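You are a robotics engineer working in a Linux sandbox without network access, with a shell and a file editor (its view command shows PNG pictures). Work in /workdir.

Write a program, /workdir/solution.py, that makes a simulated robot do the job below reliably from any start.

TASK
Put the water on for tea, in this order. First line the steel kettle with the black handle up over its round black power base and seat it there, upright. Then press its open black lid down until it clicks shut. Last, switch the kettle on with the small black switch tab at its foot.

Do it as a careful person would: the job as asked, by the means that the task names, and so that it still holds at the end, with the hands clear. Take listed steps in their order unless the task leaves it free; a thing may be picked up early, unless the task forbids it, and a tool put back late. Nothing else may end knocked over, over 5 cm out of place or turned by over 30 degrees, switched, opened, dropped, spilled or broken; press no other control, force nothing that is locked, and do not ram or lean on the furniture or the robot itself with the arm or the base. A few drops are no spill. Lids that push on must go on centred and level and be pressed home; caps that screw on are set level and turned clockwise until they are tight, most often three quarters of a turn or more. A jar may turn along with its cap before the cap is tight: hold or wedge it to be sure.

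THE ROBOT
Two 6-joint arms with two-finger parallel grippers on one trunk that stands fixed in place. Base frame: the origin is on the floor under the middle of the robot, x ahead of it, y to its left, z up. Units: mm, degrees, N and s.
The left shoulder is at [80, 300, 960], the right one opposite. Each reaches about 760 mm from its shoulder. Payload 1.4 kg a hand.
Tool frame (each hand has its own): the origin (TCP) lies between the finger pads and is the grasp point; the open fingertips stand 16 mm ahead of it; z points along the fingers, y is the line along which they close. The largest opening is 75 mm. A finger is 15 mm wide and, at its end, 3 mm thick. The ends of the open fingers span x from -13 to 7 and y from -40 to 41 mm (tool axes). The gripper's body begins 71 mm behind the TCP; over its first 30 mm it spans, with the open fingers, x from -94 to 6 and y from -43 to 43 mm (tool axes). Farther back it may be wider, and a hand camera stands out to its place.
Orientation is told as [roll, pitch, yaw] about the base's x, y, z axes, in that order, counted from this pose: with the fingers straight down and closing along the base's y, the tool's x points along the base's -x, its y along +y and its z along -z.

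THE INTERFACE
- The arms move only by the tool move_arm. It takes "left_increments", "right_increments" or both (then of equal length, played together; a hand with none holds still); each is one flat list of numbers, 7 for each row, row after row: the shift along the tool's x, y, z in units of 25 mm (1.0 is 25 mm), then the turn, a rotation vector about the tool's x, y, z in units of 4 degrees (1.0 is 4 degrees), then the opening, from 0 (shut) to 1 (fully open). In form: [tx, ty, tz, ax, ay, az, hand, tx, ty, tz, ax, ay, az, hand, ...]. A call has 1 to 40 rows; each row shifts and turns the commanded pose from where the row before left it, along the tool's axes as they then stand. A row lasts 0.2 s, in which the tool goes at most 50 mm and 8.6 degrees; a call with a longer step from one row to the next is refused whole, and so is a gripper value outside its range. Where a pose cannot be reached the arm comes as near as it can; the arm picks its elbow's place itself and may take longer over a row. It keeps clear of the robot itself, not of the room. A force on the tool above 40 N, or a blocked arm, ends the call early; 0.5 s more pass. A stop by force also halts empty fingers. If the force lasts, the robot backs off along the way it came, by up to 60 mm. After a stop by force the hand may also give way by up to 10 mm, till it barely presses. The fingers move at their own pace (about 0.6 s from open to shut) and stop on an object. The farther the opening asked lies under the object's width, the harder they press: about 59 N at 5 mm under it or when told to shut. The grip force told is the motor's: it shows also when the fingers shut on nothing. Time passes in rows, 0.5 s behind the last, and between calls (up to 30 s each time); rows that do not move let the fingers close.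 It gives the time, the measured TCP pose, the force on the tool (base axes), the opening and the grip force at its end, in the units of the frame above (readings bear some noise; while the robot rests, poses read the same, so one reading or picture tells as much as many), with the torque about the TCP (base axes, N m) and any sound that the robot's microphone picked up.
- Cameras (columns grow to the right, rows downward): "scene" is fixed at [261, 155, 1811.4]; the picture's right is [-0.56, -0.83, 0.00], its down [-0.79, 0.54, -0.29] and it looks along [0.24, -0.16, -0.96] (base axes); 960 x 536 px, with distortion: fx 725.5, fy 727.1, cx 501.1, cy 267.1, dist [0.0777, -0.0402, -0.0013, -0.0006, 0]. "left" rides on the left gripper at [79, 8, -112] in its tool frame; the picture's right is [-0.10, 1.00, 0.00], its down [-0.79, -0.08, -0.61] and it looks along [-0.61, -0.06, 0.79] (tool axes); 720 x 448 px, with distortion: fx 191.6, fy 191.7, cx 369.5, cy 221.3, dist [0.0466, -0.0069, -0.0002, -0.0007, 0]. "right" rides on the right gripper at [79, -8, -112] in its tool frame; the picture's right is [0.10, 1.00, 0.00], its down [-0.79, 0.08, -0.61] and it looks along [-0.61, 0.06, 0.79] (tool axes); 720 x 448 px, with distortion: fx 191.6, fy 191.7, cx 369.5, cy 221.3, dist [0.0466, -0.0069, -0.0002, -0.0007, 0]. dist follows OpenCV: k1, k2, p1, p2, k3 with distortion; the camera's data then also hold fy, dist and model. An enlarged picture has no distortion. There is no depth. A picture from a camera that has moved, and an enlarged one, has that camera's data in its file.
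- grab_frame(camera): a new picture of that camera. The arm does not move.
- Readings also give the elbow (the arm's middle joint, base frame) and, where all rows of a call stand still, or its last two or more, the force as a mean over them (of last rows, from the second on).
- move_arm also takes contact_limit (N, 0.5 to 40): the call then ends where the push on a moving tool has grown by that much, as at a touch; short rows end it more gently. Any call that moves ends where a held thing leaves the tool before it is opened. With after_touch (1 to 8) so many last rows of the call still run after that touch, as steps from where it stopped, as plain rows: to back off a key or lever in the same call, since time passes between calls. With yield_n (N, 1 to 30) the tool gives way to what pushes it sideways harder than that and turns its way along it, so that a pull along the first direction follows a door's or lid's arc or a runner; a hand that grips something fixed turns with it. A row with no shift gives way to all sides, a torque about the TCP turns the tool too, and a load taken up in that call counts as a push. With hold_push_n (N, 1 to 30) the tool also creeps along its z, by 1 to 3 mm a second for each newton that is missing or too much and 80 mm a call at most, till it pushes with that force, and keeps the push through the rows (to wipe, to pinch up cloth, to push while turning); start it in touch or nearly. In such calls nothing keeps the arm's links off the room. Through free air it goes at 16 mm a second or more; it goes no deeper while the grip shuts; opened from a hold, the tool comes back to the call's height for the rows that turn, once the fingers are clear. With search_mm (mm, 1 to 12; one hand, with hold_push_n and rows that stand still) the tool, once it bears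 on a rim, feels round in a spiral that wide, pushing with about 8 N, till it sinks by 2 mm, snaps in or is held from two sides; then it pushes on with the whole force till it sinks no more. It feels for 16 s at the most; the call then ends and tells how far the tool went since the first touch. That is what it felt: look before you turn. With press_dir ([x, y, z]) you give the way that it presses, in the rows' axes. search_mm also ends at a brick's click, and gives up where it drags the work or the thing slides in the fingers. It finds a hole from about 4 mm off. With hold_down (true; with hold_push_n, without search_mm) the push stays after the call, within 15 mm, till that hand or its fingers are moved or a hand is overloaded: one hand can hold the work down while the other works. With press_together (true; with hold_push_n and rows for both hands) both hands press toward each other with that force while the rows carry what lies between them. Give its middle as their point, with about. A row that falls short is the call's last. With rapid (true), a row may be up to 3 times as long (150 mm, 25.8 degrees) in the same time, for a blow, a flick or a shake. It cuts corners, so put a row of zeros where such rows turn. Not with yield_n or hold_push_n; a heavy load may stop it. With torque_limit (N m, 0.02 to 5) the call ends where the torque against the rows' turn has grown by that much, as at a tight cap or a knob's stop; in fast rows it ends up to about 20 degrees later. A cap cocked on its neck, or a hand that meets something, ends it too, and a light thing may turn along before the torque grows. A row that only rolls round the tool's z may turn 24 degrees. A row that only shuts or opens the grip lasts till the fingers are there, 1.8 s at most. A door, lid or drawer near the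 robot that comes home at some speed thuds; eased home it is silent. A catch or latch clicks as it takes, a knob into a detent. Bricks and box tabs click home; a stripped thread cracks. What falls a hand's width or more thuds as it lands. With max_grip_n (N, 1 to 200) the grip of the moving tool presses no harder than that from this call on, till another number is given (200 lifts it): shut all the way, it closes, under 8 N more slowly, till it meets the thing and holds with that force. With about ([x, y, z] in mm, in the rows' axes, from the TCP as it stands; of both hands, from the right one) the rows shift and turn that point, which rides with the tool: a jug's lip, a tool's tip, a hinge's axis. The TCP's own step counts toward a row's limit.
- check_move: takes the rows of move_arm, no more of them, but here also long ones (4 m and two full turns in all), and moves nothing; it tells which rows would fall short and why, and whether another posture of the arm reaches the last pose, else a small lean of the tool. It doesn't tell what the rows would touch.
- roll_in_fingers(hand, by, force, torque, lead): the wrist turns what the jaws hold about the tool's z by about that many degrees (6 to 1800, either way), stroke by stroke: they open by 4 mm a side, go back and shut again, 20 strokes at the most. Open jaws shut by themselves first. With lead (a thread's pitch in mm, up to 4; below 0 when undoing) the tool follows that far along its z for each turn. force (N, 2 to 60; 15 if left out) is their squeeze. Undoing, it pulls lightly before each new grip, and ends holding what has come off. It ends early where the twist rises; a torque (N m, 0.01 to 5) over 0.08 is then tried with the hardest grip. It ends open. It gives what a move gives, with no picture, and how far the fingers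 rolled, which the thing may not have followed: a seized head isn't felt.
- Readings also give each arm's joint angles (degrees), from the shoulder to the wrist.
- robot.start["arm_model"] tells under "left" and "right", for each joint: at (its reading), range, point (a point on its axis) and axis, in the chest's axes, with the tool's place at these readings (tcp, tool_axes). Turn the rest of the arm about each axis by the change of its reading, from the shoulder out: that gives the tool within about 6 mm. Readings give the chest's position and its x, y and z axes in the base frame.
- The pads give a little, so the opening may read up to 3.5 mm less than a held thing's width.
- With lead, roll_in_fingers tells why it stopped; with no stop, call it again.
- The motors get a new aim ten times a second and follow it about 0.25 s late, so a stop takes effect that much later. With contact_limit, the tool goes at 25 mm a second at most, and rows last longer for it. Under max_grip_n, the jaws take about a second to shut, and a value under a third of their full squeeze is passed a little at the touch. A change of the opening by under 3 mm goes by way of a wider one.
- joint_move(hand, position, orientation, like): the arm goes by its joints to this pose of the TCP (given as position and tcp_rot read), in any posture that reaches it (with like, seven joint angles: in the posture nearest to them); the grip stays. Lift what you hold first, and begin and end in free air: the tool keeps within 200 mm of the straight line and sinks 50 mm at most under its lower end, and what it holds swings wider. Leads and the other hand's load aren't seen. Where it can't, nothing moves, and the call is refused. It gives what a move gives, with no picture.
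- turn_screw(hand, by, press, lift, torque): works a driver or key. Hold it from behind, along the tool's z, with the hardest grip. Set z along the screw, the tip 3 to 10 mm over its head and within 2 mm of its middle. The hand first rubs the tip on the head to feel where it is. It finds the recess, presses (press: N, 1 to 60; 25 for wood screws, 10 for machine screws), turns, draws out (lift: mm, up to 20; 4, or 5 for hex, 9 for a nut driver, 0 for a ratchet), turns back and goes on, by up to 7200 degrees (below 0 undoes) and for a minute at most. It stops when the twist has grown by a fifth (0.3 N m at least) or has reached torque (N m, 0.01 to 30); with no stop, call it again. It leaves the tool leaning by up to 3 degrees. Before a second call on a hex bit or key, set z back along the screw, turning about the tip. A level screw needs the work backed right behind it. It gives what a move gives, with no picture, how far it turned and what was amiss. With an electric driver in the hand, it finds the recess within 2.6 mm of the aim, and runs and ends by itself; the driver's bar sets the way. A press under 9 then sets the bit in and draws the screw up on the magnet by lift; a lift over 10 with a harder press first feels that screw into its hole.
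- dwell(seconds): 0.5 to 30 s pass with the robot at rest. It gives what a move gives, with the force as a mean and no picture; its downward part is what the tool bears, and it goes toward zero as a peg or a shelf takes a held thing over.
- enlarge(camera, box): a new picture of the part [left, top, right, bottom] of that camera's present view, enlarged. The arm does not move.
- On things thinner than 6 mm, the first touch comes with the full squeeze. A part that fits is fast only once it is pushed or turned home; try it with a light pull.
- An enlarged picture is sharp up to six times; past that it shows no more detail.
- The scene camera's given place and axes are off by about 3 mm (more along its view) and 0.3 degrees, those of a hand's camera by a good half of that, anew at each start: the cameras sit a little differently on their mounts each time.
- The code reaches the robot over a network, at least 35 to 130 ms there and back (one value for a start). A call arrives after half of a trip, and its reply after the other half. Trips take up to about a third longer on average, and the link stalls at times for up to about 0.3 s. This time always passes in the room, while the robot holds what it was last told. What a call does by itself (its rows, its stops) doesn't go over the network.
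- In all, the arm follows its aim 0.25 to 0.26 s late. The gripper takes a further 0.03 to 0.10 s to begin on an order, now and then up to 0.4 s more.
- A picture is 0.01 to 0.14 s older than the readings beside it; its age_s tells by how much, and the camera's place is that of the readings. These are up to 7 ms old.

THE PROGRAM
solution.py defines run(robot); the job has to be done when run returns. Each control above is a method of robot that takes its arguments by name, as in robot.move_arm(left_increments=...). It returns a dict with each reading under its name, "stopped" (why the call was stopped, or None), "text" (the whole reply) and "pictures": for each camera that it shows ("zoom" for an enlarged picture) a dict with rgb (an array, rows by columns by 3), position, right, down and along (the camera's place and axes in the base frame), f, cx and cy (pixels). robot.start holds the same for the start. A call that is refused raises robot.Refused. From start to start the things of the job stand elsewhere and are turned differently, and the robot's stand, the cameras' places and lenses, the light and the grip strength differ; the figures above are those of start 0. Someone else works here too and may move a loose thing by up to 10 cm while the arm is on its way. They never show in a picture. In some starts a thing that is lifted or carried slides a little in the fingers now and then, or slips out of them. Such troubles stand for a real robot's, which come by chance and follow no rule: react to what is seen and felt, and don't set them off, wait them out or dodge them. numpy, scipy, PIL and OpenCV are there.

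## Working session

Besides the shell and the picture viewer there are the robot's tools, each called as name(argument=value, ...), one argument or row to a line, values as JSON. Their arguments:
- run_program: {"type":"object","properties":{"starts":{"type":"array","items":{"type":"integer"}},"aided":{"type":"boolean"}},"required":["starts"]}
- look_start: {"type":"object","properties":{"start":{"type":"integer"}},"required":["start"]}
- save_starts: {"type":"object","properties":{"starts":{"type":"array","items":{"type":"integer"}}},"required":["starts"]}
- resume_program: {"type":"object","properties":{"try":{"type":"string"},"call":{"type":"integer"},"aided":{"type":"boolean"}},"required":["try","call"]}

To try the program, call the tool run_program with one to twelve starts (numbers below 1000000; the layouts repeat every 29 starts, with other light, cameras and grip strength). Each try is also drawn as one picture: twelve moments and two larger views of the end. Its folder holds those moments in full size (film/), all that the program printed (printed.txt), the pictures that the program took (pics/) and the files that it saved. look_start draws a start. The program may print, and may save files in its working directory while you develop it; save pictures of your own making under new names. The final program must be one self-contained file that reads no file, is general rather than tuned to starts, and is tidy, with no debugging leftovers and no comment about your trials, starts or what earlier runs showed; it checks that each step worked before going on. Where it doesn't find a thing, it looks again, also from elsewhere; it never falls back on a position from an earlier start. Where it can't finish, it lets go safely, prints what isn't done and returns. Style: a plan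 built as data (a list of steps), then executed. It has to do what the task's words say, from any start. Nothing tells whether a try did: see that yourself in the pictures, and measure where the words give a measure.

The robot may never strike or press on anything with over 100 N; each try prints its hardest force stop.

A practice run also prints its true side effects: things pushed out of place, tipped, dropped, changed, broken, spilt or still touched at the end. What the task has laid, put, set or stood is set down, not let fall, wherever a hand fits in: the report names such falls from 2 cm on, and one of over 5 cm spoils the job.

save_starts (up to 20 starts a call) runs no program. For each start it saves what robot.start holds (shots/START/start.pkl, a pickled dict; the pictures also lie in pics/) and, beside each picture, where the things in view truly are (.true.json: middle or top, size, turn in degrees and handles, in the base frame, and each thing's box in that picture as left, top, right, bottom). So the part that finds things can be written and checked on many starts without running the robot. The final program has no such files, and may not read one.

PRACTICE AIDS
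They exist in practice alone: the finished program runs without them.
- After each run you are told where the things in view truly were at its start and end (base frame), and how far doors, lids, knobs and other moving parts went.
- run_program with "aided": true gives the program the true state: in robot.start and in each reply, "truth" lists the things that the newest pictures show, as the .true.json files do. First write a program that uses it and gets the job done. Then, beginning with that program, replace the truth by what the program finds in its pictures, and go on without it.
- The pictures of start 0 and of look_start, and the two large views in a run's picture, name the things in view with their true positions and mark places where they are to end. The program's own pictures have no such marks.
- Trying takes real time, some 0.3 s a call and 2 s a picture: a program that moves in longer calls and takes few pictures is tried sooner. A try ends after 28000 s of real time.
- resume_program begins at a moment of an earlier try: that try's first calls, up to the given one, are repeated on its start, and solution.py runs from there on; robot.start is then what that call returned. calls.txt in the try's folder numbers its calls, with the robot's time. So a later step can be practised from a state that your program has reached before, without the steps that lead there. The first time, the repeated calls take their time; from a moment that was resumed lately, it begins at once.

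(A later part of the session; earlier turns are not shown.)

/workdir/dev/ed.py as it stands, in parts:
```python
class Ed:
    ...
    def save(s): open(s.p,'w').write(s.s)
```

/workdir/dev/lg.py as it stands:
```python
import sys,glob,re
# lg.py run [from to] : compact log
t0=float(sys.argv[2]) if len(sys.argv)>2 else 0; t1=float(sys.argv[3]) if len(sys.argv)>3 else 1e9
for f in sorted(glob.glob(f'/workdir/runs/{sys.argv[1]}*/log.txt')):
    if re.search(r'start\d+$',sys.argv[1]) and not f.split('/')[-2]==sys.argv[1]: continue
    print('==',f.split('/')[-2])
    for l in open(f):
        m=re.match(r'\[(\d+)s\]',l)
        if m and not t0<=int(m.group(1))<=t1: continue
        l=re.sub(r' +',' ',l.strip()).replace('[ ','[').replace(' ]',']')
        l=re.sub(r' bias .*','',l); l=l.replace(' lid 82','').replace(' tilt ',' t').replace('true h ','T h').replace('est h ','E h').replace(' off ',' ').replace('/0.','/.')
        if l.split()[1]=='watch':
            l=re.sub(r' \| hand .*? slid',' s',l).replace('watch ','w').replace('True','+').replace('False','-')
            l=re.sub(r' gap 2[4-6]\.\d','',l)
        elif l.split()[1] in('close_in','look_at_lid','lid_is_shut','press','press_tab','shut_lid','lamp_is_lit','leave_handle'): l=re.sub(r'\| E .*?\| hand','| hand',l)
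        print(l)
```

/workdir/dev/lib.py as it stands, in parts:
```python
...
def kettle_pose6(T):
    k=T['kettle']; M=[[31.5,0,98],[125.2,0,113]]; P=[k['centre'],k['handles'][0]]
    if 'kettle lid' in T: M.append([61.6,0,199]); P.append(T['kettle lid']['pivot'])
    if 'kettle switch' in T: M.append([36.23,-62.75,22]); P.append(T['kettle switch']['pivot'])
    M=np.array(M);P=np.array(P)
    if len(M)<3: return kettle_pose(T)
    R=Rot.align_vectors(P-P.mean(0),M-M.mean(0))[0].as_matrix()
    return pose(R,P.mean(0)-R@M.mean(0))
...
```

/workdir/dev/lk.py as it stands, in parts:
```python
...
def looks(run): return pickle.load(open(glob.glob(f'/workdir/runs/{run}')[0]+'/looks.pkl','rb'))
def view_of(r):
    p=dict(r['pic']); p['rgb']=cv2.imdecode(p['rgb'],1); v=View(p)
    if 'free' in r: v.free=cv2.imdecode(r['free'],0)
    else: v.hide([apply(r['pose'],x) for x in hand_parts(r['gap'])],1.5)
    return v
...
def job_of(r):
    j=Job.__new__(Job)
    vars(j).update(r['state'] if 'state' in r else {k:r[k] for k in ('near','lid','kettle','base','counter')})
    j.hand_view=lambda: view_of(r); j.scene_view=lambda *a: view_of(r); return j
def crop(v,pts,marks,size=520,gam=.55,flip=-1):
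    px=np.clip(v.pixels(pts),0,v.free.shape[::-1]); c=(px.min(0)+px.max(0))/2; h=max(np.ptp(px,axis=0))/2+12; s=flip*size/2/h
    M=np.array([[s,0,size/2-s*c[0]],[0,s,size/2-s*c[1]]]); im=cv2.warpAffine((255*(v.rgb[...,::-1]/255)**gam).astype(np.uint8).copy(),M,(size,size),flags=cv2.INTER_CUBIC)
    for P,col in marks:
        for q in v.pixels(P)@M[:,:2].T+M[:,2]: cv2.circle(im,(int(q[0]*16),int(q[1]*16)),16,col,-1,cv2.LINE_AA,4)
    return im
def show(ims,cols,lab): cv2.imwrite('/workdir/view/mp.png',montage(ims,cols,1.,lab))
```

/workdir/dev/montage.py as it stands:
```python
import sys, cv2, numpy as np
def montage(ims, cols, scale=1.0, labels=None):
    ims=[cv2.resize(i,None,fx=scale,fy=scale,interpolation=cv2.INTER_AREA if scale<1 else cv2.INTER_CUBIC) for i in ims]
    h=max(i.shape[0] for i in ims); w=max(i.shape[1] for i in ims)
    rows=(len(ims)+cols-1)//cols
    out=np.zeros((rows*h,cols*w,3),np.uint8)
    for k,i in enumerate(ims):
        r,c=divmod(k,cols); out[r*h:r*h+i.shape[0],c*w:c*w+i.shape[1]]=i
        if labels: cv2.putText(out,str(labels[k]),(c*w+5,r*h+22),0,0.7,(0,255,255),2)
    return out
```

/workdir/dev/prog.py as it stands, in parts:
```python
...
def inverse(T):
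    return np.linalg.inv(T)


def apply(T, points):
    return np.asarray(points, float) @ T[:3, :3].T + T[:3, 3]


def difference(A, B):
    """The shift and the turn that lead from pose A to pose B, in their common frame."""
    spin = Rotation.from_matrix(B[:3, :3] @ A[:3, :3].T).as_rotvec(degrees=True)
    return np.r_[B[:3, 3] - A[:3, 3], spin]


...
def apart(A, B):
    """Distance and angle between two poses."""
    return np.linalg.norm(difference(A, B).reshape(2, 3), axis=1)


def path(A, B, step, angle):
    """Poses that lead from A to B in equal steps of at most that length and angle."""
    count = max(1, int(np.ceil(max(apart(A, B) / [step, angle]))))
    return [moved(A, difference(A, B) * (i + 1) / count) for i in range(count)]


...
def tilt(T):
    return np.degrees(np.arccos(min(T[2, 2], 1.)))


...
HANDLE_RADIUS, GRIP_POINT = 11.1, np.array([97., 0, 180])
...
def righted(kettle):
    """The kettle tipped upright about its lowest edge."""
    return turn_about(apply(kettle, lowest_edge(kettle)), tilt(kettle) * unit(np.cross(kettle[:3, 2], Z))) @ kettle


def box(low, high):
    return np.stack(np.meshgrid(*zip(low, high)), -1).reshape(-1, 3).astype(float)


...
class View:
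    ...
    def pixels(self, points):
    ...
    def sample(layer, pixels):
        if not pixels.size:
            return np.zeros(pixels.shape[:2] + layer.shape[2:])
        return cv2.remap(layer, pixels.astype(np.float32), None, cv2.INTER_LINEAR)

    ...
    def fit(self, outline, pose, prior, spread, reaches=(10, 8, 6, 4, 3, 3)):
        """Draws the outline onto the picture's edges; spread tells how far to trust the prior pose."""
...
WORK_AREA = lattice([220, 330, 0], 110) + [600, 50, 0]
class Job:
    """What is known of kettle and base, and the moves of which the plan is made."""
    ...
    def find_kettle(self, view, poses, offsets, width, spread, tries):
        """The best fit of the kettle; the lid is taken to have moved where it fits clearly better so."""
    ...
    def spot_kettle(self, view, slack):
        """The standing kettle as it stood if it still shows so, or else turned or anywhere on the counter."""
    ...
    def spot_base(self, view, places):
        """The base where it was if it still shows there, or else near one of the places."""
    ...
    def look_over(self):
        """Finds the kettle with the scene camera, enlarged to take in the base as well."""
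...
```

View /workdir/view/mp.png

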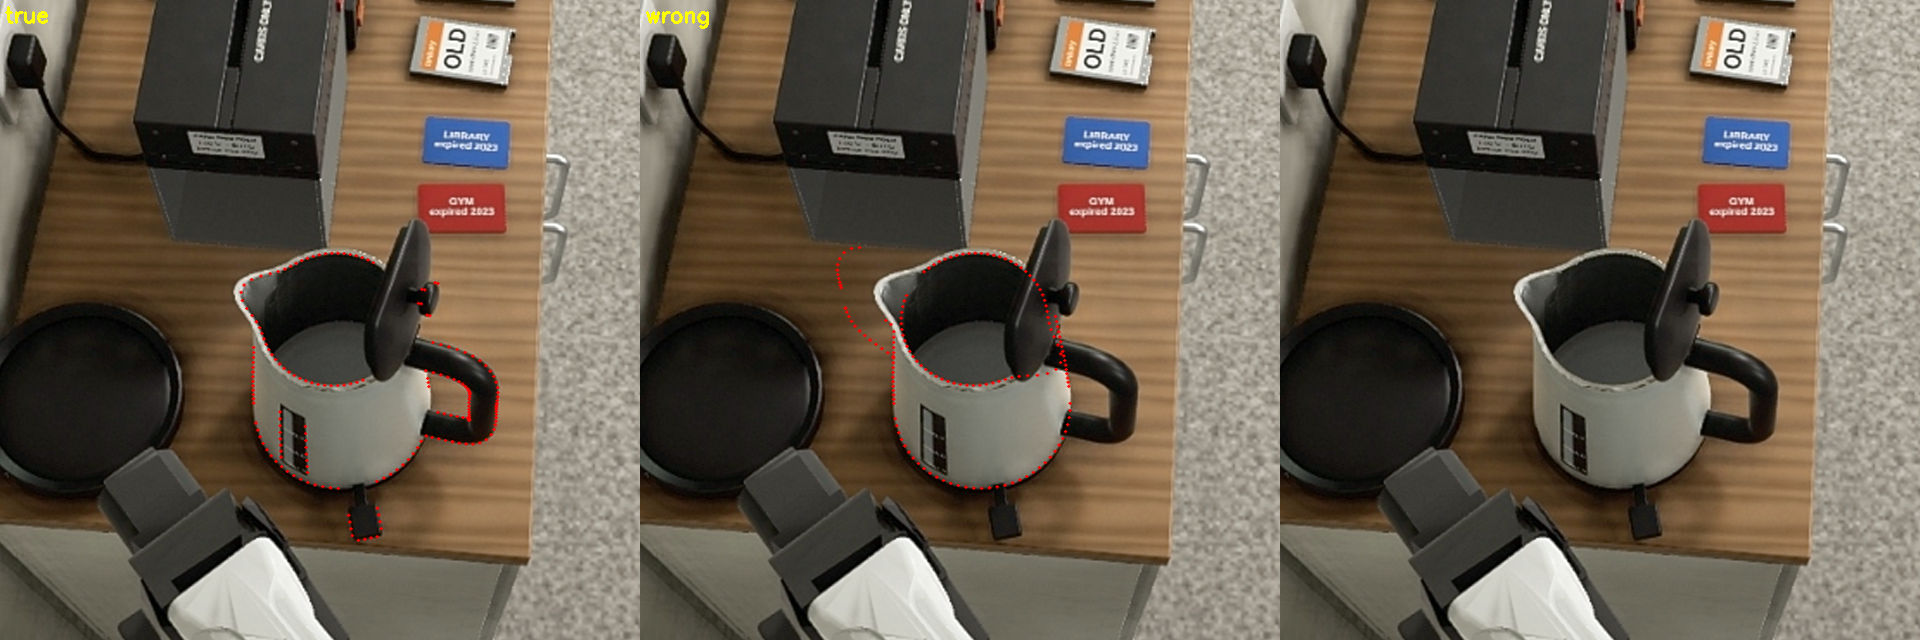

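```bash
cd /workdir && cat dev/t38.py; python3 - <<'E'
import sys; sys.path.insert(0,'dev'); from ed import Ed
e=Ed()
e.rep("""        found = self.find_kettle(view, poses, nearby, 4 * slack, spread, 6)
        return""","""        found = self.find_kettle(view, poses, nearby, 4 * slack, spread, len(poses))
        return""")
e.save()
E
cat > dev/t42.py <<'E'
# first survey replayed with no prior knowledge on every stored run
from lk import *
import time,os
from multiprocessing import Pool
def one(p):
    try: L=pickle.load(open(p,'rb'))
    except Exception as e: return None
    R=[r for r in L if r.get('kind')=='scene_view' and r.get('by')=='survey' and 'kettle' in r['T']]
    if not R: return None
    r=R[0]; j=job_of(r); j.kettle=j.base=None; j.counter=760.; j.lid=82.
    K=lib.kettle_pose6(r['T']); t=time.process_time(); got=[]
    fk=Job.find_kettle
    j.find_kettle=lambda *a: (got.append(fk(j,*a)),got[-1])[1]
    v=view_of(r); k=j.spot_kettle(v,1); t=time.process_time()-t
    if k is None: return p,'NONE',t
    j.kettle=k; j.counter=k[2,3]; b=j.spot_base(v,WORK_AREA)
    d=apart(k,K); db=None if b is None else np.linalg.norm(b[:2,3]-np.array(r['T']['kettle base']['centre'][:2]))
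    return p.split('/')[-2],d.round(1),got[-1].count,round(got[-1].share,2),j.lid,db and round(db,1),round(t,1)
if __name__=='__main__':
    seen={}
    for p in sorted(glob.glob('/workdir/runs/*/looks.pkl')): seen[p.split('_start')[1].split('/')[0]]=p
    with Pool(2) as pool:
        for o in pool.imap(one,list(seen.values())):
            if o: print(*o,flush=True)
E
cd dev && OMP_NUM_THREADS=1 timeout 560 python3 t42.py
```

```text
# replay every saved look with the present program; print only what is wrong or differs
import sys,time; sys.path.insert(0,'/workdir/dev')
from lk import *
from multiprocessing import Pool
cv2.setNumThreads(1)
_fk=Job.find_kettle
F=[]
def f(j,*a):
    r=_fk(j,*a); F.append(f'K{r.count}/{r.share:.2f}'); return r
Job.find_kettle=f
def one(d):
    L=pickle.load(open(d+'/looks.pkl','rb')); out=[]; n=0
    for i,r in enumerate(L):
        if 'kettle lid' not in r['T'] or r['t']>300: continue
        K=lib.kettle_pose6(r['T']); lid=r['T']['kettle lid']['now']; j=job_of(r); F.clear(); lid0=j.lid; bad=''
        if r['kind']=='scene_view' and r['by'] in('survey','take_handle'):
            p=j.spot_kettle(view_of(r),1); n+=1
            if p is None or (apart(K,p)>[17,4]).any(): bad=f"err {None if p is None else difference(K,p)}"
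        elif r['by']=='look_over' and 'over' in sys.argv:
            j.look_over(); n+=1
            if (apart(K,j.kettle)>[12,4]).any(): bad=f"err {difference(K,j.kettle)}"
        elif r['by']=='look_close' and 'close' in sys.argv:
            n+=1
            try:
                j.look_close(35 if j.grip is None else 10)
                if i+1<len(L) and L[i+1]['kind']=='scene_view' and (apart(j.near,L[i+1]['state']['near'])>[6,3]).any(): bad=f"differs {difference(j.near,L[i+1]['state']['near'])}"
            except Trouble: bad='lost'
        else: continue
        if abs(j.lid-lid)>40: bad+=f' LID {lid0}->{j.lid} true {lid:.0f}'
        if bad: out.append(f"{d[-12:]} {r['t']} {r['by']} {' '.join(F)} {bad} tilt {tilt(K):.0f}")
    return n,'\n'.join(out)
N=0
with Pool(2) as p:
    for n,s in p.imap(one,sorted(glob.glob('/workdir/runs/'+sys.argv[1]))):
        N+=n
        if s: print(s,flush=True)
print(N,'looks')
041_start12 [5.6 0.8] 163 0.97 82.0 6.9 24.9
044_start7 [6.7 0.6] 122 0.93 82.0 8.4 23.8
041_start6 [11.   0.9] 127 0.98 82.0 10.1 24.9
045_start8 [11.7  0.9] 127 0.99 82.0 13.7 22.8
044_start10 [2.7 0.3] 126 0.99 82.0 3.1 19.9
044_start13 [9.2 0.8] 197 1.0 82.0 11.5 21.7
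042_start15 [8.3 0.4] 117 0.96 82.0 4.6 20.8
042_start19 [2.3 0.3] 129 0.99 82.0 0.8 20.8
043_start9 [7.2 0.3] 134 1.0 82.0 3.5 22.3
033_start37 [7.8 0.7] 192 1.0 82.0 9.7 20.0
033_start44 [4.6 0.1] 110 0.94 82.0 1.7 18.9
035_start29 [6.3 0.3] 155 1.0 82.0 5.1 24.3
035_start31 [9.6 0.7] 143 0.98 82.0 7.0 22.4
035_start32 [8.1 0.4] 175 0.97 82.0 6.1 21.2
035_start33 [6.6 0.7] 201 0.99 82.0 5.9 24.2
035_start34 [3.1 0.4] 150 1.0 82.0 4.7 21.9
035_start35 [6.  0.2] 144 1.0 82.0 6.4 24.9
035_start36 [4.6 0.5] 116 0.99 82.0 1.8 22.8
035_start38 [4.1 0.5] 131 0.96 82.0 4.6 22.1
035_start39 [3.9 0.3] 184 0.99 82.0 4.2 29.2
035_start40 [3.4 0.2] 189 1.0 82.0 3.1 23.4
045_start41 [3.1 0.3] 191 1.0 82.0 1.1 22.7
035_start42 [9.4 0.4] 201 1.0 82.0 11.1 24.7
045_start30 [13.7  1. ] 143 0.99 82.0 5.6 23.4
044_start18 [2.9 0.8] 136 0.96 82.0 1.8 20.2
045_start43 [7.3 0.6] 199 1.0 82.0 6.3 22.7
045_start45 [3.5 0.5] 198 0.99 82.0 4.0 20.8
045_start46 [10.6  0.2] 204 1.0 82.0 1.8 23.3
045_start47 [11.6  0.3] 116 0.89 82.0 9.9 19.6
045_start48 [11.5  0.6] 143 0.99 82.0 9.1 20.8
046_start58 [7.5 0.3] 147 1.0 82.0 4.2 23.8
046_start59 [7.4 0.6] 176 0.99 82.0 6.5 30.8
046_start60 [6.1 0.6] 191 1.0 82.0 6.9 25.0
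046_start61 [2.4 0.2] 123 0.95 82.0 1.3 23.3
047_start62 [9.3 1.4] 113 0.87 82.0 None 21.6
047_start63 [4.6 0.7] 155 1.0 82.0 7.4 20.5
046_start64 [5.6 0.3] 201 1.0 82.0 6.8 25.9
047_start65 [10.9  0.7] 86 0.86 82.0 4.0 23.7
047_start66 [17.4  1.3] 121 0.95 82.0 18.3 20.6
047_start67 [6.3 0.3] 193 1.0 82.0 3.9 23.3
051_start68 [5.6 0.3] 104 1.0 0.0 3.4 21.5
046_start69 [5.8 0.5] 197 1.0 82.0 2.0 26.4
053_start70 [8.2 0.4] 107 0.9 82.0 6.3 24.2
052_start71 [9.5 0.4] 184 1.0 82.0 2.4 25.2
052_start72 [8.7 0.6] 108 0.91 82.0 8.1 22.7
```

```bash
cd /workdir && python3 dev/lg.py 057_start118 0 2000 | cut -c1-260 | head -90
```

```text
== 057_start118
[1s] survey K135/.89 B61/.68 | T h0 t0.2 [-161.2 -194.9] | E h-0 t0.8/.0 [-162.7 -193.5]
[1s] survey K130/.84 K132/.87 K134/.88 b55/.61 | T h0 t0.2 [-161.2 -194.9] | E h6 t0.7/.0 [-162.7 -195.6]
[21s] survey K132/.87 K134/.88 b58/.64 | T h0 t0.2 [-161.2 -194.9] | E h6 t0.7/.0 [-162.7 -195.9]
[25s] approach | T h0 t0.2 [-161.2 -194.9] | E h6 t0.7/.0 [-162.7 -195.9] grasp [0] q [36. 11. 149. -59. 86. 78.]
[30s] close_in K107/.96 K96/.93 | T h0 t0.2 [-161.2 -194.9] | hand [134.5 -40. 186.4]
[32s] close_in K102/.97 | T h0 t0.2 [-161.2 -194.9] | hand [111. -13.1 182.4]
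[35s] close_in K94/.96 | T h0 t0.2 [-161.2 -194.9] | hand [98.2 0.4 179.]
[37s] take_handle K98/.96 K103/.86 K106/.89 | T h0 t0.2 [-162.4 -195.5] | E h13 t1.2/.0 [-163.3 -196.3] | hand [95.7 -1.4 179.] slid [-0.9 1.6 -1.2] gap 25.9 F 59.5
[37s] will loosen at 7 1.0
[41s] lift_kettle | T h10 t1.6 [-168.9 -190.9] | E h34 t1.8/.0 [-161.9 -193.4] | hand [96. -2.8 198.6] slid [-0.9 1.6 -1.2] gap 25.7 F 60.0
[41s] w+ K98/.95 K95/.75 b59/.66 | T h11 t1.5 [-168. -192.1] | E h42 t2.9/.0 [-167.8 -195.6] s [-1.4 2.6 -1.5] F 60.0
[43s] w+ K97/.94 K96/.70 K98/.72 b56/.62 | T h13 t2.0 [-143.3 -165.2] | E h33 t1.0/.0 [-143.5 -167.6] s [-1.4 2.7 -1.5] F 60.5
[47s] w+ K100/.96 K122/.92 b53/.67 | T h12 t0.3 [-123.1 -137.6] | E h18 t0.4/.0 [-123.9 -139.6] s [-1.4 2.6 -1.6] F 59.7
[49s] w+ K97/.92 K125/.93 b45/.59 | T h36 t0.6 [-121.2 -138.5] | E h39 t0.4/.0 [-122.1 -139.3] s [-1.4 2.7 -1.4] F 60.4
[50s] w+ K94/.91 K124/.93 b40/.61 | T h40 t0.5 [-100.3 -116.2] | E h44 t0.4/.0 [-101.3 -117.6] s [-1.4 2.6 -1.6] F 60.4
[52s] w+ K93/.89 K132/.96 b35/.59 | T h30 t0.6 [-81.3 -90.5] | E h33 t0.4/.0 [-82.4 -91.8] s [-1.2 2.6 -1.9] F 60.2
[54s] w+ K94/.88 K144/.99 b27/.55 | T h35 t0.3 [-60.6 -69.3] | E h39 t0.2/.0 [-61.9 -71.5] s [-1.3 2.7 -1.6] F 60.0
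[56s] reply ['stopped in row 1 (left hand): the arm was blocked; the commanded pose is now the measured one']
[56s] LOOSENED 30.1 | T h23 t3.3 [-58. -62.8] | E h39 t0.2/.0 [-61.9 -71.5] | hand [95.7 -3.8 161.5] slid [-1.3 2.7 -1.6] gap 30.1 F 1.2
[57s] carry_kettle TROUBLE the kettle has slid in the fingers K53/.50 K94/.85 K30/.25 K46/.35 | T h50 t42.2 [-60.5 -84.8] lid -0 | E h61 t15.6/.0 [-69.8 -79.5] | hand [99.8 -0.4 174.8] slid [-1. 23.4 5.7] gap 31.0 F 9.3
[57s] wTROUBLE the hand does not see the kettle where it was K4/.11 K5/.11 K10/.38 | T h48 t40.1 [-64.8 -77.9] lid -0 | E h61 t15.6/.0 [-69.8 -79.5] s [-1. 23.4 5.7] gap 31.0 F 9.3
[57s] wTROUBLE the hand does not see the kettle where it was K19/.18 K34/.34 K3/.08 K7/.23 K8/.30 | T h48 t40.1 [-64.8 -77.9] lid -0 | E h61 t15.6/.0 [-69.8 -79.5] s [-1. 23.4 5.7] gap 31.0 F 9.3
[76s] reply ['stopped in row 1 (left hand): the held thing left the tool; the commanded pose is now the measured one']
[76s] put_down TROUBLE stopped in row 1 (left hand): the held thing left the tool; the commanded pose is now the measured one K16/.16 K35/.34 | T h48 t40.1 [-64.8 -77.9] lid -0 | E h61 t15.6/.0 [-69.8 -79.5] | hand [124.6 6.2 271.] slid [-1. 23.4 5.7] gap 0.0 
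[83s] let_go | T h48 t40.1 [-64.8 -77.9] lid -0 | E h61 t15.6/.0 [-69.8 -79.5] | hand [173.1 -58. 162.4]
[156s] survey TROUBLE the kettle was not found K65/.59 K65/.58 K66/.58 K66/.58 K65/.59 K66/.59 K21/.48 K64/.63 K12/.41 K59/.53 | T h48 t40.1 [-64.8 -77.9] lid -0 | E h61 t15.6/.0 [-69.8 -79.5] | hand [398.8 -76. 266.6]
[156s] is_seated False | T h48 t40.1 [-64.8 -77.9] lid -0 | E h61 t15.6/.0 [-69.8 -79.5] | hand [398.8 -76. 266.6]
[234s] survey TROUBLE the base was not found K66/.59 K67/.59 K65/.58 K66/.59 K65/.58 K66/.58 K21/.53 K68/.65 b2/.07 B13/.54 b0/.00 B8/.24 | T h48 t40.1 [-64.8 -77.9] lid -0 | E h-37 t4.5/.0 [10.7 -397.6] | hand [398.1 -76.9 265.1]
[237s] let_go | T h48 t40.1 [-64.8 -77.9] lid -0 | E h-37 t4.5/.0 [10.7 -397.6] | hand [397.8 -77.1 265.1]
[295s] survey TROUBLE the base was not found K33/.21 K67/.59 K22/.16 K64/.58 K25/.15 K64/.58 K57/.59 K68/.67 b3/.11 B13/.54 b0/.00 B16/.30 | T h48 t40.1 [-64.8 -77.9] lid -0 | E h-33 t5.2/.0 [9.2 -389.9] | hand [399.1 -78.4 269.1]
[295s] is_seated False | T h48 t40.1 [-64.8 -77.9] lid -0 | E h-33 t5.2/.0 [9.2 -389.9] | hand [399.1 -78.4 269.1]
[350s] survey TROUBLE the base was not found K46/.31 K68/.60 K43/.29 K68/.60 K47/.32 K66/.61 K62/.64 K73/.68 b2/.07 B15/.58 b0/.00 B14/.25 | T h48 t40.1 [-64.8 -77.9] lid -0 | E h-38 t7.9/.0 [14.9 -392.3] | hand [398.8 -77.1 268.1]
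[353s] let_go | T h48 t40.1 [-64.8 -77.9] lid -0 | E h-38 t7.9/.0 [14.9 -392.3] | hand [399.1 -77. 268.1]
[404s] survey TROUBLE the kettle was not found K31/.19 K67/.59 K35/.22 K67/.59 K42/.29 K66/.58 K59/.60 K48/.57 K51/.50 K60/.59 | T h48 t40.1 [-64.8 -77.9] lid -0 | E h-38 t7.9/.0 [14.9 -392.3] | hand [398. -76.9 267.4]
[404s] is_seated False | T h48 t40.1 [-64.8 -77.9] lid -0 | E h-38 t7.9/.0 [14.9 -392.3] | hand [398. -76.9 267.4]
[468s] survey TROUBLE the base was not found K28/.19 K66/.59 K24/.17 K63/.59 K27/.19 K63/.57 K59/.61 K73/.68 b1/.04 B14/.58 b0/.00 B11/.31 | T h48 t40.1 [-64.8 -77.9] lid -0 | E h-40 t8.4/.0 [15.6 -394.4] | hand [399.3 -77.1 265.2]
[471s] let_go | T h48 t40.1 [-64.8 -77.9] lid -0 | E h-40 t8.4/.0 [15.6 -394.4] | hand [398.7 -76.2 266.]
[524s] survey TROUBLE the base was not found K32/.22 K64/.58 K25/.17 K64/.57 K26/.18 K65/.58 K58/.61 K72/.68 b2/.08 B13/.59 b0/.00 B12/.31 | T h48 t40.1 [-64.8 -77.9] lid -0 | E h-35 t7.4/.0 [8.9 -389.1] | hand [399.2 -76.6 266.]
[524s] is_seated False | T h48 t40.1 [-64.8 -77.9] lid -0 | E h-35 t7.4/.0 [8.9 -389.1] | hand [399.2 -76.6 266.]
[580s] survey TROUBLE the base was not found K44/.30 K66/.59 K41/.28 K64/.58 K39/.27 K66/.59 K52/.55 K74/.67 b3/.10 B16/.57 b0/.00 B13/.34 | T h48 t40.1 [-64.8 -77.9] lid -0 | E h-38 t8.2/.0 [15.9 -391.4] | hand [398.8 -76.5 265.7]
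[583s] let_go | T h48 t40.1 [-64.8 -77.9] lid -0 | E h-38 t8.2/.0 [15.9 -391.4] | hand [398.9 -76.5 265.7]
[637s] survey TROUBLE the kettle was not found K40/.27 K64/.58 K27/.19 K68/.60 K40/.27 K66/.60 K56/.58 K59/.58 K40/.41 K60/.58 | T h48 t40.1 [-64.8 -77.9] lid -0 | E h-38 t8.2/.0 [15.9 -391.4] | hand [399.1 -76.8 268.7]
[637s] is_seated False | T h48 t40.1 [-64.8 -77.9] lid -0 | E h-38 t8.2/.0 [15.9 -391.4] | hand [399.1 -76.8 268.7]
[700s] survey TROUBLE the base was not found K38/.26 K66/.59 K38/.26 K67/.59 K35/.24 K65/.58 K56/.58 K69/.65 b2/.07 B13/.54 b0/.00 B13/.25 | T h48 t40.1 [-64.8 -77.9] lid -0 | E h-39 t8.5/.0 [16.1 -389.4] | hand [398.2 -76.9 265.7]
[703s] let_go | T h48 t40.1 [-64.8 -77.9] lid -0 | E h-39 t8.5/.0 [16.1 -389.4] | hand [398.1 -77.2 265.5]
[756s] survey TROUBLE the base was not found K26/.18 K68/.59 K43/.29 K65/.59 K40/.27 K64/.58 K59/.62 K71/.66 b0/.00 B14/.58 b0/.00 B15/.27 | T h48 t40.1 [-64.8 -77.9] lid -0 | E h-38 t8.0/.0 [14. -392.1] | hand [398.2 -76.8 267.7]
[756s] is_seated False | T h48 t40.1 [-64.8 -77.9] lid -0 | E h-38 t8.0/.0 [14. -392.1] | hand [398.2 -76.8 267.7]
[810s] survey TROUBLE the base was not found K40/.27 K65/.59 K40/.27 K67/.58 K40/.28 K66/.58 K56/.58 K74/.68 b4/.14 B14/.54 b0/.00 B13/.37 | T h48 t40.1 [-64.8 -77.9] lid -0 | E h-38 t8.0/.0 [14.1 -393.8] | hand [399.9 -77.1 267.8]
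[813s] let_go | T h48 t40.1 [-64.8 -77.9] lid -0 | E h-38 t8.0/.0 [14.1 -393.8] | hand [400.2 -77.1 267.8]
[866s] survey TROUBLE the base was not found K34/.23 K65/.59 K19/.14 K64/.58 K34/.23 K67/.59 K60/.58 K72/.67 b3/.13 B12/.60 b0/.00 B9/.26 | T h48 t40.1 [-64.8 -77.9] lid -0 | E h-38 t8.0/.0 [12. -392.3] | hand [398.6 -76. 265.1]
[866s] is_seated False | T h48 t40.1 [-64.8 -77.9] lid -0 | E h-38 t8.0/.0 [12. -392.3] | hand [398.6 -76. 265.1]
[920s] survey TROUBLE the base was not found K37/.25 K69/.59 K35/.24 K64/.58 K27/.19 K66/.58 K57/.58 K65/.66 b2/.07 B15/.58 b0/.00 B13/.35 | T h48 t40.1 [-64.8 -77.9] lid -0 | E h-30 t4.9/.0 [5.8 -388.1] | hand [399.6 -77.9 268.8]
[923s] let_go | T h48 t40.1 [-64.8 -77.9] lid -0 | E h-30 t4.9/.0 [5.8 -388.1] | hand [399.3 -77.9 268.9]
[976s] survey TROUBLE the kettle was not found K40/.27 K66/.58 K50/.34 K65/.58 K42/.29 K64/.57 K60/.63 K63/.61 K34/.39 K61/.55 | T h48 t40.1 [-64.8 -77.9] lid -0 | E h-30 t4.9/.0 [5.8 -388.1] | hand [399.1 -76.4 266.9]
[976s] is_seated False | T h48 t40.1 [-64.8 -77.9] lid -0 | E h-30 t4.9/.0 [5.8 -388.1] | hand [399.1 -76.4 266.9]
[1039s] survey TROUBLE the base was not found K51/.35 K65/.58 K47/.32 K65/.60 K42/.29 K64/.58 K59/.62 K71/.69 b2/.07 B14/.58 b0/.00 B13/.33 | T h48 t40.1 [-64.8 -77.9] lid -0 | E h-36 t6.0/.0 [11.6 -391.2] | hand [398.8 -76.4 265.8]
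[1042s] let_go | T h48 t40.1 [-64.8 -77.9] lid -0 | E h-36 t6.0/.0 [11.6 -391.2] | hand [398.9 -76.4 265.9]
[1093s] survey TROUBLE the kettle was not found K32/.22 K65/.59 K37/.23 K66/.59 K25/.17 K66/.60 K61/.63 K61/.55 K43/.45 K63/.56 | T h48 t40.1 [-64.8 -77.9] lid -0 | E h-36 t6.0/.0 [11.6 -391.2] | hand [399.7 -77.5 265.4]
[1093s] is_seated False | T h48 t40.1 [-64.8 -77.9] lid -0 | E h-36 t6.0/.0 [11.6 -391.2] | hand [399.7 -77.5 265.4]
[1158s] survey TROUBLE the base was not found K37/.25 K62/.57 K24/.17 K66/.59 K27/.18 K67/.60 K57/.61 K67/.66 b3/.09 B15/.50 b0/.00 B14/.25 | T h48 t40.1 [-64.8 -77.9] lid -0 | E h-38 t6.6/.0 [15.6 -395.1] | hand [399.1 -77.3 267.4]
[1161s] let_go | T h48 t40.1 [-64.8 -77.9] lid -0 | E h-38 t6.6/.0 [15.6 -395.1] | hand [399.4 -77.2 267.4]
[1216s] survey TROUBLE the base was not found K30/.20 K67/.59 K31/.21 K67/.59 K28/.19 K65/.58 K56/.60 K69/.68 b3/.10 B14/.54 b0/.00 B13/.24 | T h48 t40.1 [-64.8 -77.9] lid -0 | E h-38 t8.2/.0 [17. -392.] | hand [398.8 -76.9 265.1]
[1216s] is_seated False | T h48 t40.1 [-64.8 -77.9] lid -0 | E h-38 t8.2/.0 [17. -392.] | hand [398.8 -76.9 265.1]
[1216s] real 2055 cpu 959
```

```bash
cd /workdir && ps aux --sort=-%cpu | head -4; cat dev/exp3.py; cat > dev/t43.py <<'E'
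from lk import *
L=looks('057_start118')
R=[r for r in L if r['kind']=='scene_view' and r['t']<60]
ims=[];lab=[]
for r in [R[1]]+[x for x in R if 36<x['t']<48]+R[-2:]:
    v=view_of(r); K=lib.kettle_pose6(r['T']); out=partial(kettle_outline,lid=82. if r['T']['kettle lid']['now']>40 else 0.)
    f=v.fit(out,K,K,[15,15,8,3,3,4])
    print(r['t'],r['by'],f.count,round(f.share,2),difference(K,f.pose))
    rows=out(apply(inverse(f.pose),v.eye)); p=apply(f.pose,rows[:,:3]); p=p[v.sample(v.free,v.pixels(p)[None])[0]>0]
    ims.append(crop(v,apply(K,box([-110,-110,0],[130,110,300])),[(p,(0,0,255))],flip=1,size=480,gam=.8)); lab.append(str(r['t']))
show(ims,4,lab)
E
cd dev && python3 t43.py
```

```text
USER       PID %CPU %MEM    VSZ   RSS TTY      STAT START   TIME COMMAND
agent    10407 33.3  0.1   7112  4204 ?        R    04:06   0:00 ps aux --sort=-%cpu
root      8277  0.5  0.0      0     0 ?        I    02:01   0:38 [kdamond.0]

# experiment: loosen the grip once during the carry, to practise the recovery
_X=dict(n=0,weak=False,at=None)
_sk=Job.shift_kettle
def _k(j,goal,touching=False):
    if _X['at'] is None:
        g=np.random.default_rng(int(abs(j.robot.start['left_position'][0]*1000+j.robot.start['right_position'][1]*770)))
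        _X['at']=g.integers(4,12); _X['F']=float(g.choice([1,3,5.7])); _log('will loosen at',_X['at'],_X['F'])
    if _X['weak']:
        _X['weak']=False; j.arm.send_rows([np.zeros(6)],max_grip_n=200); _log('grip back',j.arm.gap)
    if sys._getframe(1).f_code.co_name in ('carry_kettle','set_down'):
        _X['n']+=1
        if _X['n']==_X['at']:
            _X['weak']=True
            with suppress(Stopped): j.arm.send_rows([np.zeros(6)],max_grip_n=_X['F'])
            _log('LOOSENED',j.arm.gap,_state(j))
    return _sk(j,goal,touching)
Job.shift_kettle=_k
1.2 look_over 100 0.66 [ 3.4  9.8  4.7  0.9  0.5 -0.9]
36.9 take_handle 106 0.9 [ 3.2 11.4  4.5  1.4  0.3 -0.1]
41.1 look_over 97 0.77 [ 4.6  8.5 20.7  1.7  0.3  0.3]
43.1 look_over 105 0.77 [4.3 9.8 8.4 1.1 0.1 0.3]
47.1 look_over 125 0.93 [ 4.  10.4 -4.8 -0.2 -0.1 -0.3]
57.0 look_over 109 0.92 [ 4.6 11.1 -3.4  0.2 -0.5  0. ]
57.0 look_over 108 0.92 [ 4.6 11.  -3.   0.2 -0.5  0. ]
```

View /workdir/view/mp.png

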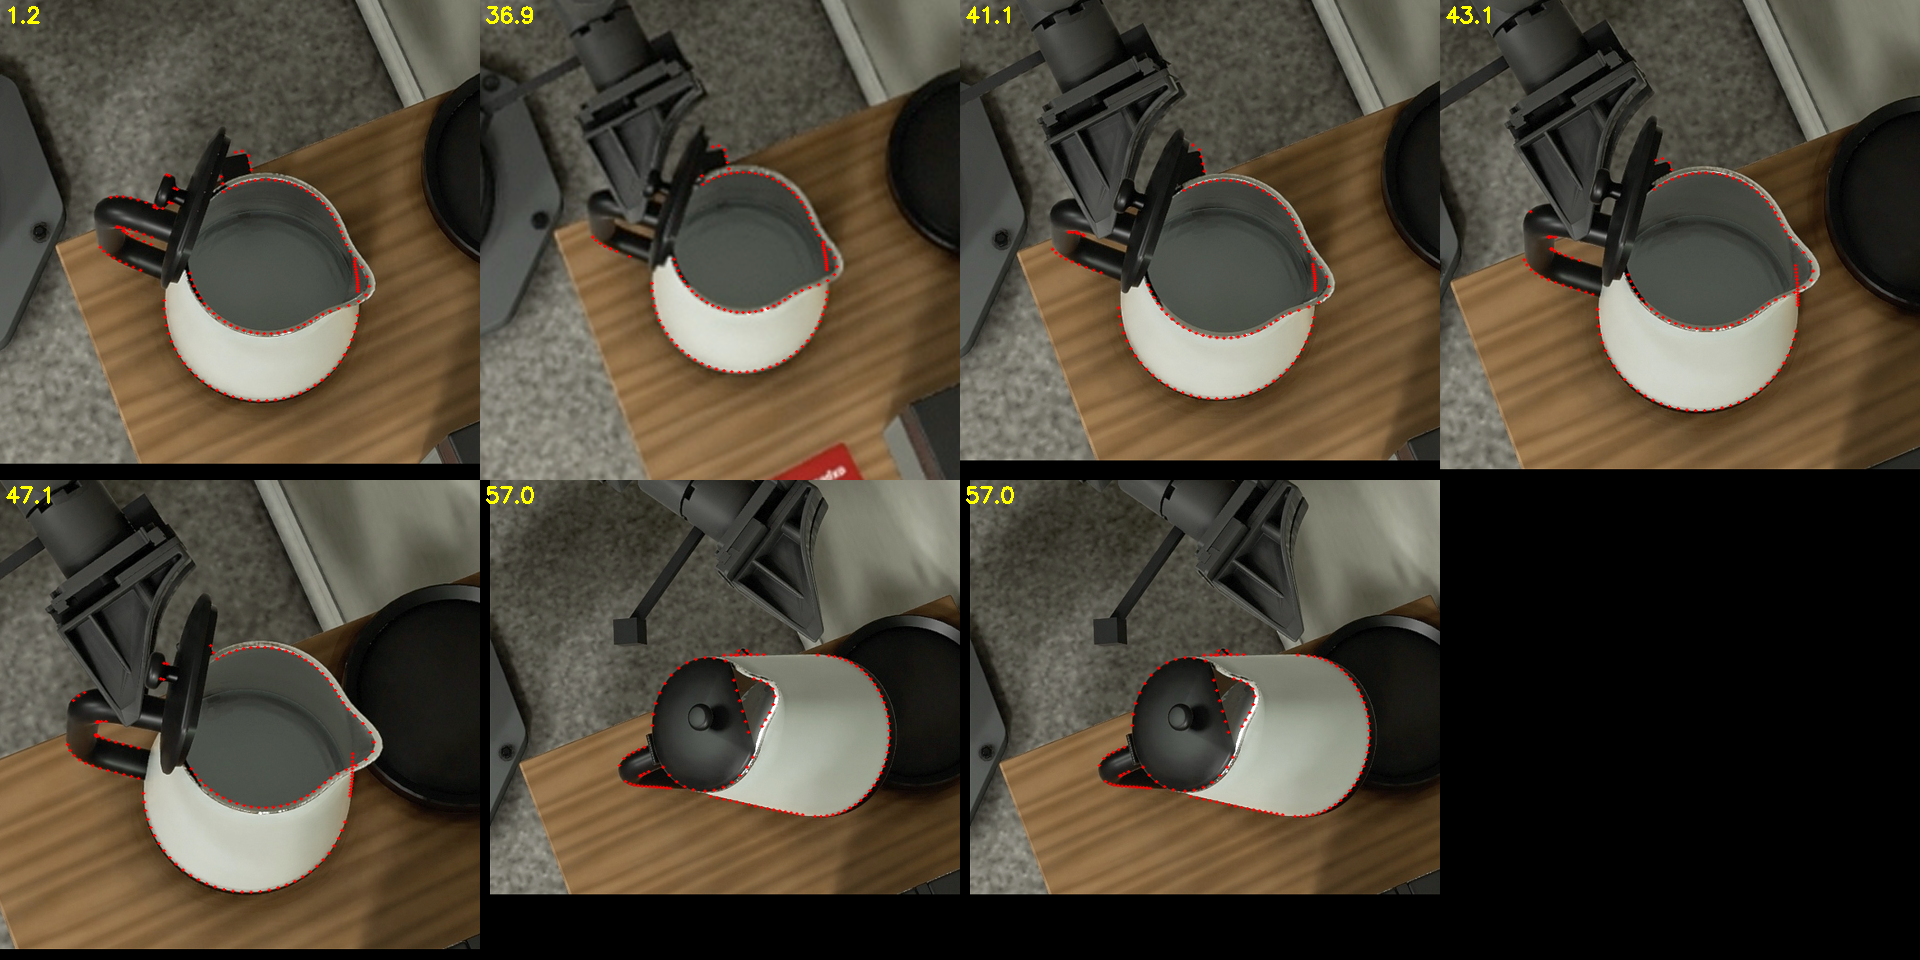

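```bash
cd /workdir && cat > dev/t44.py <<'E'
from lk import *
rows=[]
for d in sorted(glob.glob('/workdir/runs/0[45][0-9]_start*')):
    if int(d.split('/')[-1][:3])<44: continue
    try: L=pickle.load(open(d+'/looks.pkl','rb'))
    except Exception: continue
    z0=None; ev=[];er=[];hs=[]
    for i,r in enumerate(L[:-1]):
        if 'state' not in r or 'kettle' not in r['T']: continue
        s=r['state']; K=lib.kettle_pose6(r['T'])
        if r['by']=='take_handle' or (z0 is None and s.get('grip') is not None):
            if ev: break
            z0=r['pose'][2,3]; g0=apply(K,GRIP_POINT)[2]
        if r['by']=='look_over' and s.get('grip') is not None and z0 is not None and tilt(K)<6:
            n=L[i+1]['state']; 
            true=apply(K,GRIP_POINT)[2]-g0
            b=np.array(r['T']['kettle base']['centre'][:2]); gap=np.linalg.norm(K[:2,3]-b)
            # vision height: refit from saved state
            j=job_of(r); j.look_over(); vis=apply(j.kettle,GRIP_POINT)[2]-j.counter-GRIP_POINT[2]
            ev.append(vis-true); er.append(r['pose'][2,3]-z0-true)
            if 20<gap<172: hs.append(righted(K)[2,3]-760)
            rows.append((d[-12:],r['t'],gap,true,vis-true,er[-1]))
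    if ev: print(d.split('/')[-1],'vis',np.round([min(ev),np.median(ev),max(ev)]),'read',np.round([min(er),np.median(er),max(er)]),'first/last',np.round([er[0],er[-1]]),'low',round(min(hs)) if hs else '',flush=True)
pickle.dump(rows,open('/workdir/dev/h44.pkl','wb'))
E
cd dev && OMP_NUM_THREADS=1 timeout 570 python3 t44.py
```

```text
045_start30 vis [-5.  0.  1.] read [-4. -4.  1.] first/last [ 0. -3.] low 42
045_start41 vis [15. 17. 19.] read [-1.  0.  2.] first/last [-1.  2.] low 32
045_start43 vis [-3.  4.  6.] read [-1.  1.  3.] first/last [-1. -0.] low 33
045_start45 vis [10. 11. 13.] read [-2. -1.  0.] first/last [-0. -1.] low 31
045_start46 vis [ 8.  9. 11.] read [0. 2. 4.] first/last [0. 2.] low 36
045_start47 vis [13. 16. 18.] read [-3. -1.  1.] first/last [-0. -2.] low 32
045_start48 vis [14. 16. 18.] read [0. 4. 6.] first/last [0. 6.] low 34
045_start8 vis [5. 7. 9.] read [-3. -1.  1.] first/last [-1. -3.] low 33
046_start58 vis [ 8.  9. 12.] read [-2. -0.  1.] first/last [-1. -0.] low 36
046_start59 vis [ 8. 12. 13.] read [-5. -4.  0.] first/last [ 0. -4.] low 32
046_start60 vis [12. 14. 15.] read [-1. -1.  0.] first/last [-0. -0.] low 33
046_start61 vis [19. 20. 22.] read [-1.  0.  1.] first/last [0. 1.] low 33
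046_start62 vis [ 3.  5. 11.] read [-2. -1.  1.] first/last [ 0. -1.] low 49
046_start63 vis [5. 8. 9.] read [-2. -1.  0.] first/last [-0. -2.] low 34
046_start64 vis [ 2. 12. 14.] read [-1.  0.  1.] first/last [-1.  0.] low 35
046_start65 vis [3. 3. 5.] read [-5. -3. -0.] first/last [-0. -5.] low 42
046_start66 vis [-2.  2.  7.] read [-4. -2.  0.] first/last [ 0. -2.] low 36
046_start67 vis [ 3.  9. 13.] read [-2. -1.  0.] first/last [ 0. -2.] low 32
046_start68 vis [2. 5. 9.] read [-1.  1.  2.] first/last [0. 1.] low 46
046_start69 vis [-4.  6.  8.] read [-0.  0.  3.] first/last [-0. -0.] low 36
047_start62 vis [15. 18. 22.] read [-1. -0.  1.] first/last [-0.  0.] low 35
047_start63 vis [ 5.  8. 10.] read [-7. -1.  0.] first/last [-0. -1.] low 34
047_start65 vis [12. 14. 15.] read [-8. -1.  2.] first/last [ 0. -2.] low 29
047_start66 vis [-6.  4. 12.] read [-5. -2. -0.] first/last [-0. -5.] low 34
047_start67 vis [ 1.  8. 13.] read [-4. -1.  0.] first/last [-0. -1.] low 30
047_start68 vis [12. 16. 18.] read [-2.  0.  3.] first/last [-1.  3.] low 38
048_start68 vis [70. 73. 74.] read [ 9. 11. 13.] first/last [ 9. 13.] low 38
049_start68 vis [69. 72. 73.] read [ 7. 10. 12.] first/last [ 7. 12.] low 35
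052_start70 vis [18. 21. 25.] read [0. 1. 1.] first/last [0. 1.] low 31
052_start71 vis [3. 6. 8.] read [-2.  0.  1.] first/last [-0. -2.] low 34
052_start72 vis [5. 7. 8.] read [-0.  3.  4.] first/last [-0.  3.] low 34
052_start73 vis [11. 14. 18.] read [-18.  -1.   4.] first/last [0. 4.] low 34
052_start74 vis [ 7.  9. 14.] read [-2. -1.  0.] first/last [ 0. -1.] low 34
052_start75 vis [2. 5. 6.] read [-2. -2. -1.] first/last [-2. -2.] low 33
052_start76 vis [16. 19. 21.] read [-3. -2.  0.] first/last [-0. -3.] low 30
052_start77 vis [15. 17. 20.] read [-0.  3.  5.] first/last [-0.  5.] low 34
052_start87 vis [ 7.  9. 11.] read [-1. -0.  1.] first/last [-0. -1.] low 38
052_start88 vis [-0.  3.  5.] read [-5. -4. -0.] first/last [-0. -4.] low 37
052_start89 vis [13. 13. 15.] read [-2. -1. -0.] first/last [-1. -1.] low 36
052_start90 vis [16. 18. 20.] read [-1.  0.  1.] first/last [-0.  1.] low 36
053_start70 vis [0. 1. 1.] read [3. 5. 6.] first/last [3. 6.] low 
053_start73 vis [-3.  0.  1.] read [-3.  3.  6.] first/last [ 6. -3.] low 
053_start75 vis [-2.  2.  4.] read [3. 4. 5.] first/last [4. 4.] low 33
053_start91 vis [-3. -1.  2.] read [4. 4. 6.] first/last [5. 5.] low 36
053_start92 vis [-1.  2.  4.] read [ 9. 10. 12.] first/last [11. 10.] low 34
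053_start93 vis [-11.  -0.   2.] read [3. 4. 6.] first/last [3. 6.] low 37
053_start94 vis [-0.  1.  2.] read [-0.  2.  6.] first/last [ 3. -0.] low 34
053_start95 vis [-1.  1.  4.] read [2. 5. 7.] first/last [7. 2.] low 35
054_start100 vis [-1. -0.  2.] read [ 6.  7. 10.] first/last [7. 7.] low 35
054_start101 vis [-0.  1.  3.] read [6. 7. 8.] first/last [7. 7.] low 34
054_start102 vis [-3. -2.  1.] read [1. 3. 7.] first/last [7. 1.] low 
054_start103 vis [1. 1. 2.] read [6. 6. 7.] first/last [6. 6.] low 35
054_start104 vis [-1.  1.  3.] read [4. 5. 5.] first/last [5. 4.] low 35
054_start105 vis [-6. -1.  4.] read [-5.  1.  7.] first/last [4. 2.] low 26
054_start96 vis [-1.  1.  2.] read [2. 4. 5.] first/last [4. 2.] low 39
054_start97 vis [-1.  2.  3.] read [6. 6. 7.] first/last [6. 6.] low 
054_start98 vis [-1.  0.  2.] read [5. 5. 6.] first/last [5. 5.] low 34
054_start99 vis [-0.  1.  1.] read [6. 6. 7.] first/last [6. 7.] low 36
055_start100 vis [-1.  1.  2.] read [6. 7. 7.] first/last [6. 7.] low 30
055_start101 vis [-10.   1.   2.] read [ 1.  8. 10.] first/last [5. 8.] low 18
055_start102 vis [-4. -3.  2.] read [-2.  1.  8.] first/last [ 8. -1.] low 
055_start103 vis [  1.   2. 102.] read [ 5.  7. 95.] first/last [ 8. 95.] low 34
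055_start106 vis [-2. -1. -0.] read [6. 7. 9.] first/last [6. 9.] low 39
055_start97 vis [-0.  2.  3.] read [5. 6. 7.] first/last [5. 5.] low 
055_start98 vis [-12.  -0.   3.] read [-2.  3.  6.] first/last [4. 2.] low 34
055_start99 vis [ 0.  1. 50.] read [ 5.  5. 43.] first/last [ 5. 43.] low 23
057_start116 vis [-3.  0.  5.] read [-1.  5.  7.] first/last [5. 4.] low 32
057_start117 vis [ -1.   2. 134.] read [ -1.   1. 116.] first/last [  3. 116.] low 15
057_start118 vis [ 3.  4. 30.] read [5. 6. 6.] first/last [6. 6.] low 29
057_start120 vis [0. 1. 2.] read [4. 5. 6.] first/last [5. 4.] low 35
057_start121 vis [-4.  1.  8.] read [ 2. 10. 12.] first/last [10.  9.] low 20
057_start99 vis [-1.  1.  2.] read [-1.  6.  9.] first/last [ 4. -1.] low 35
```

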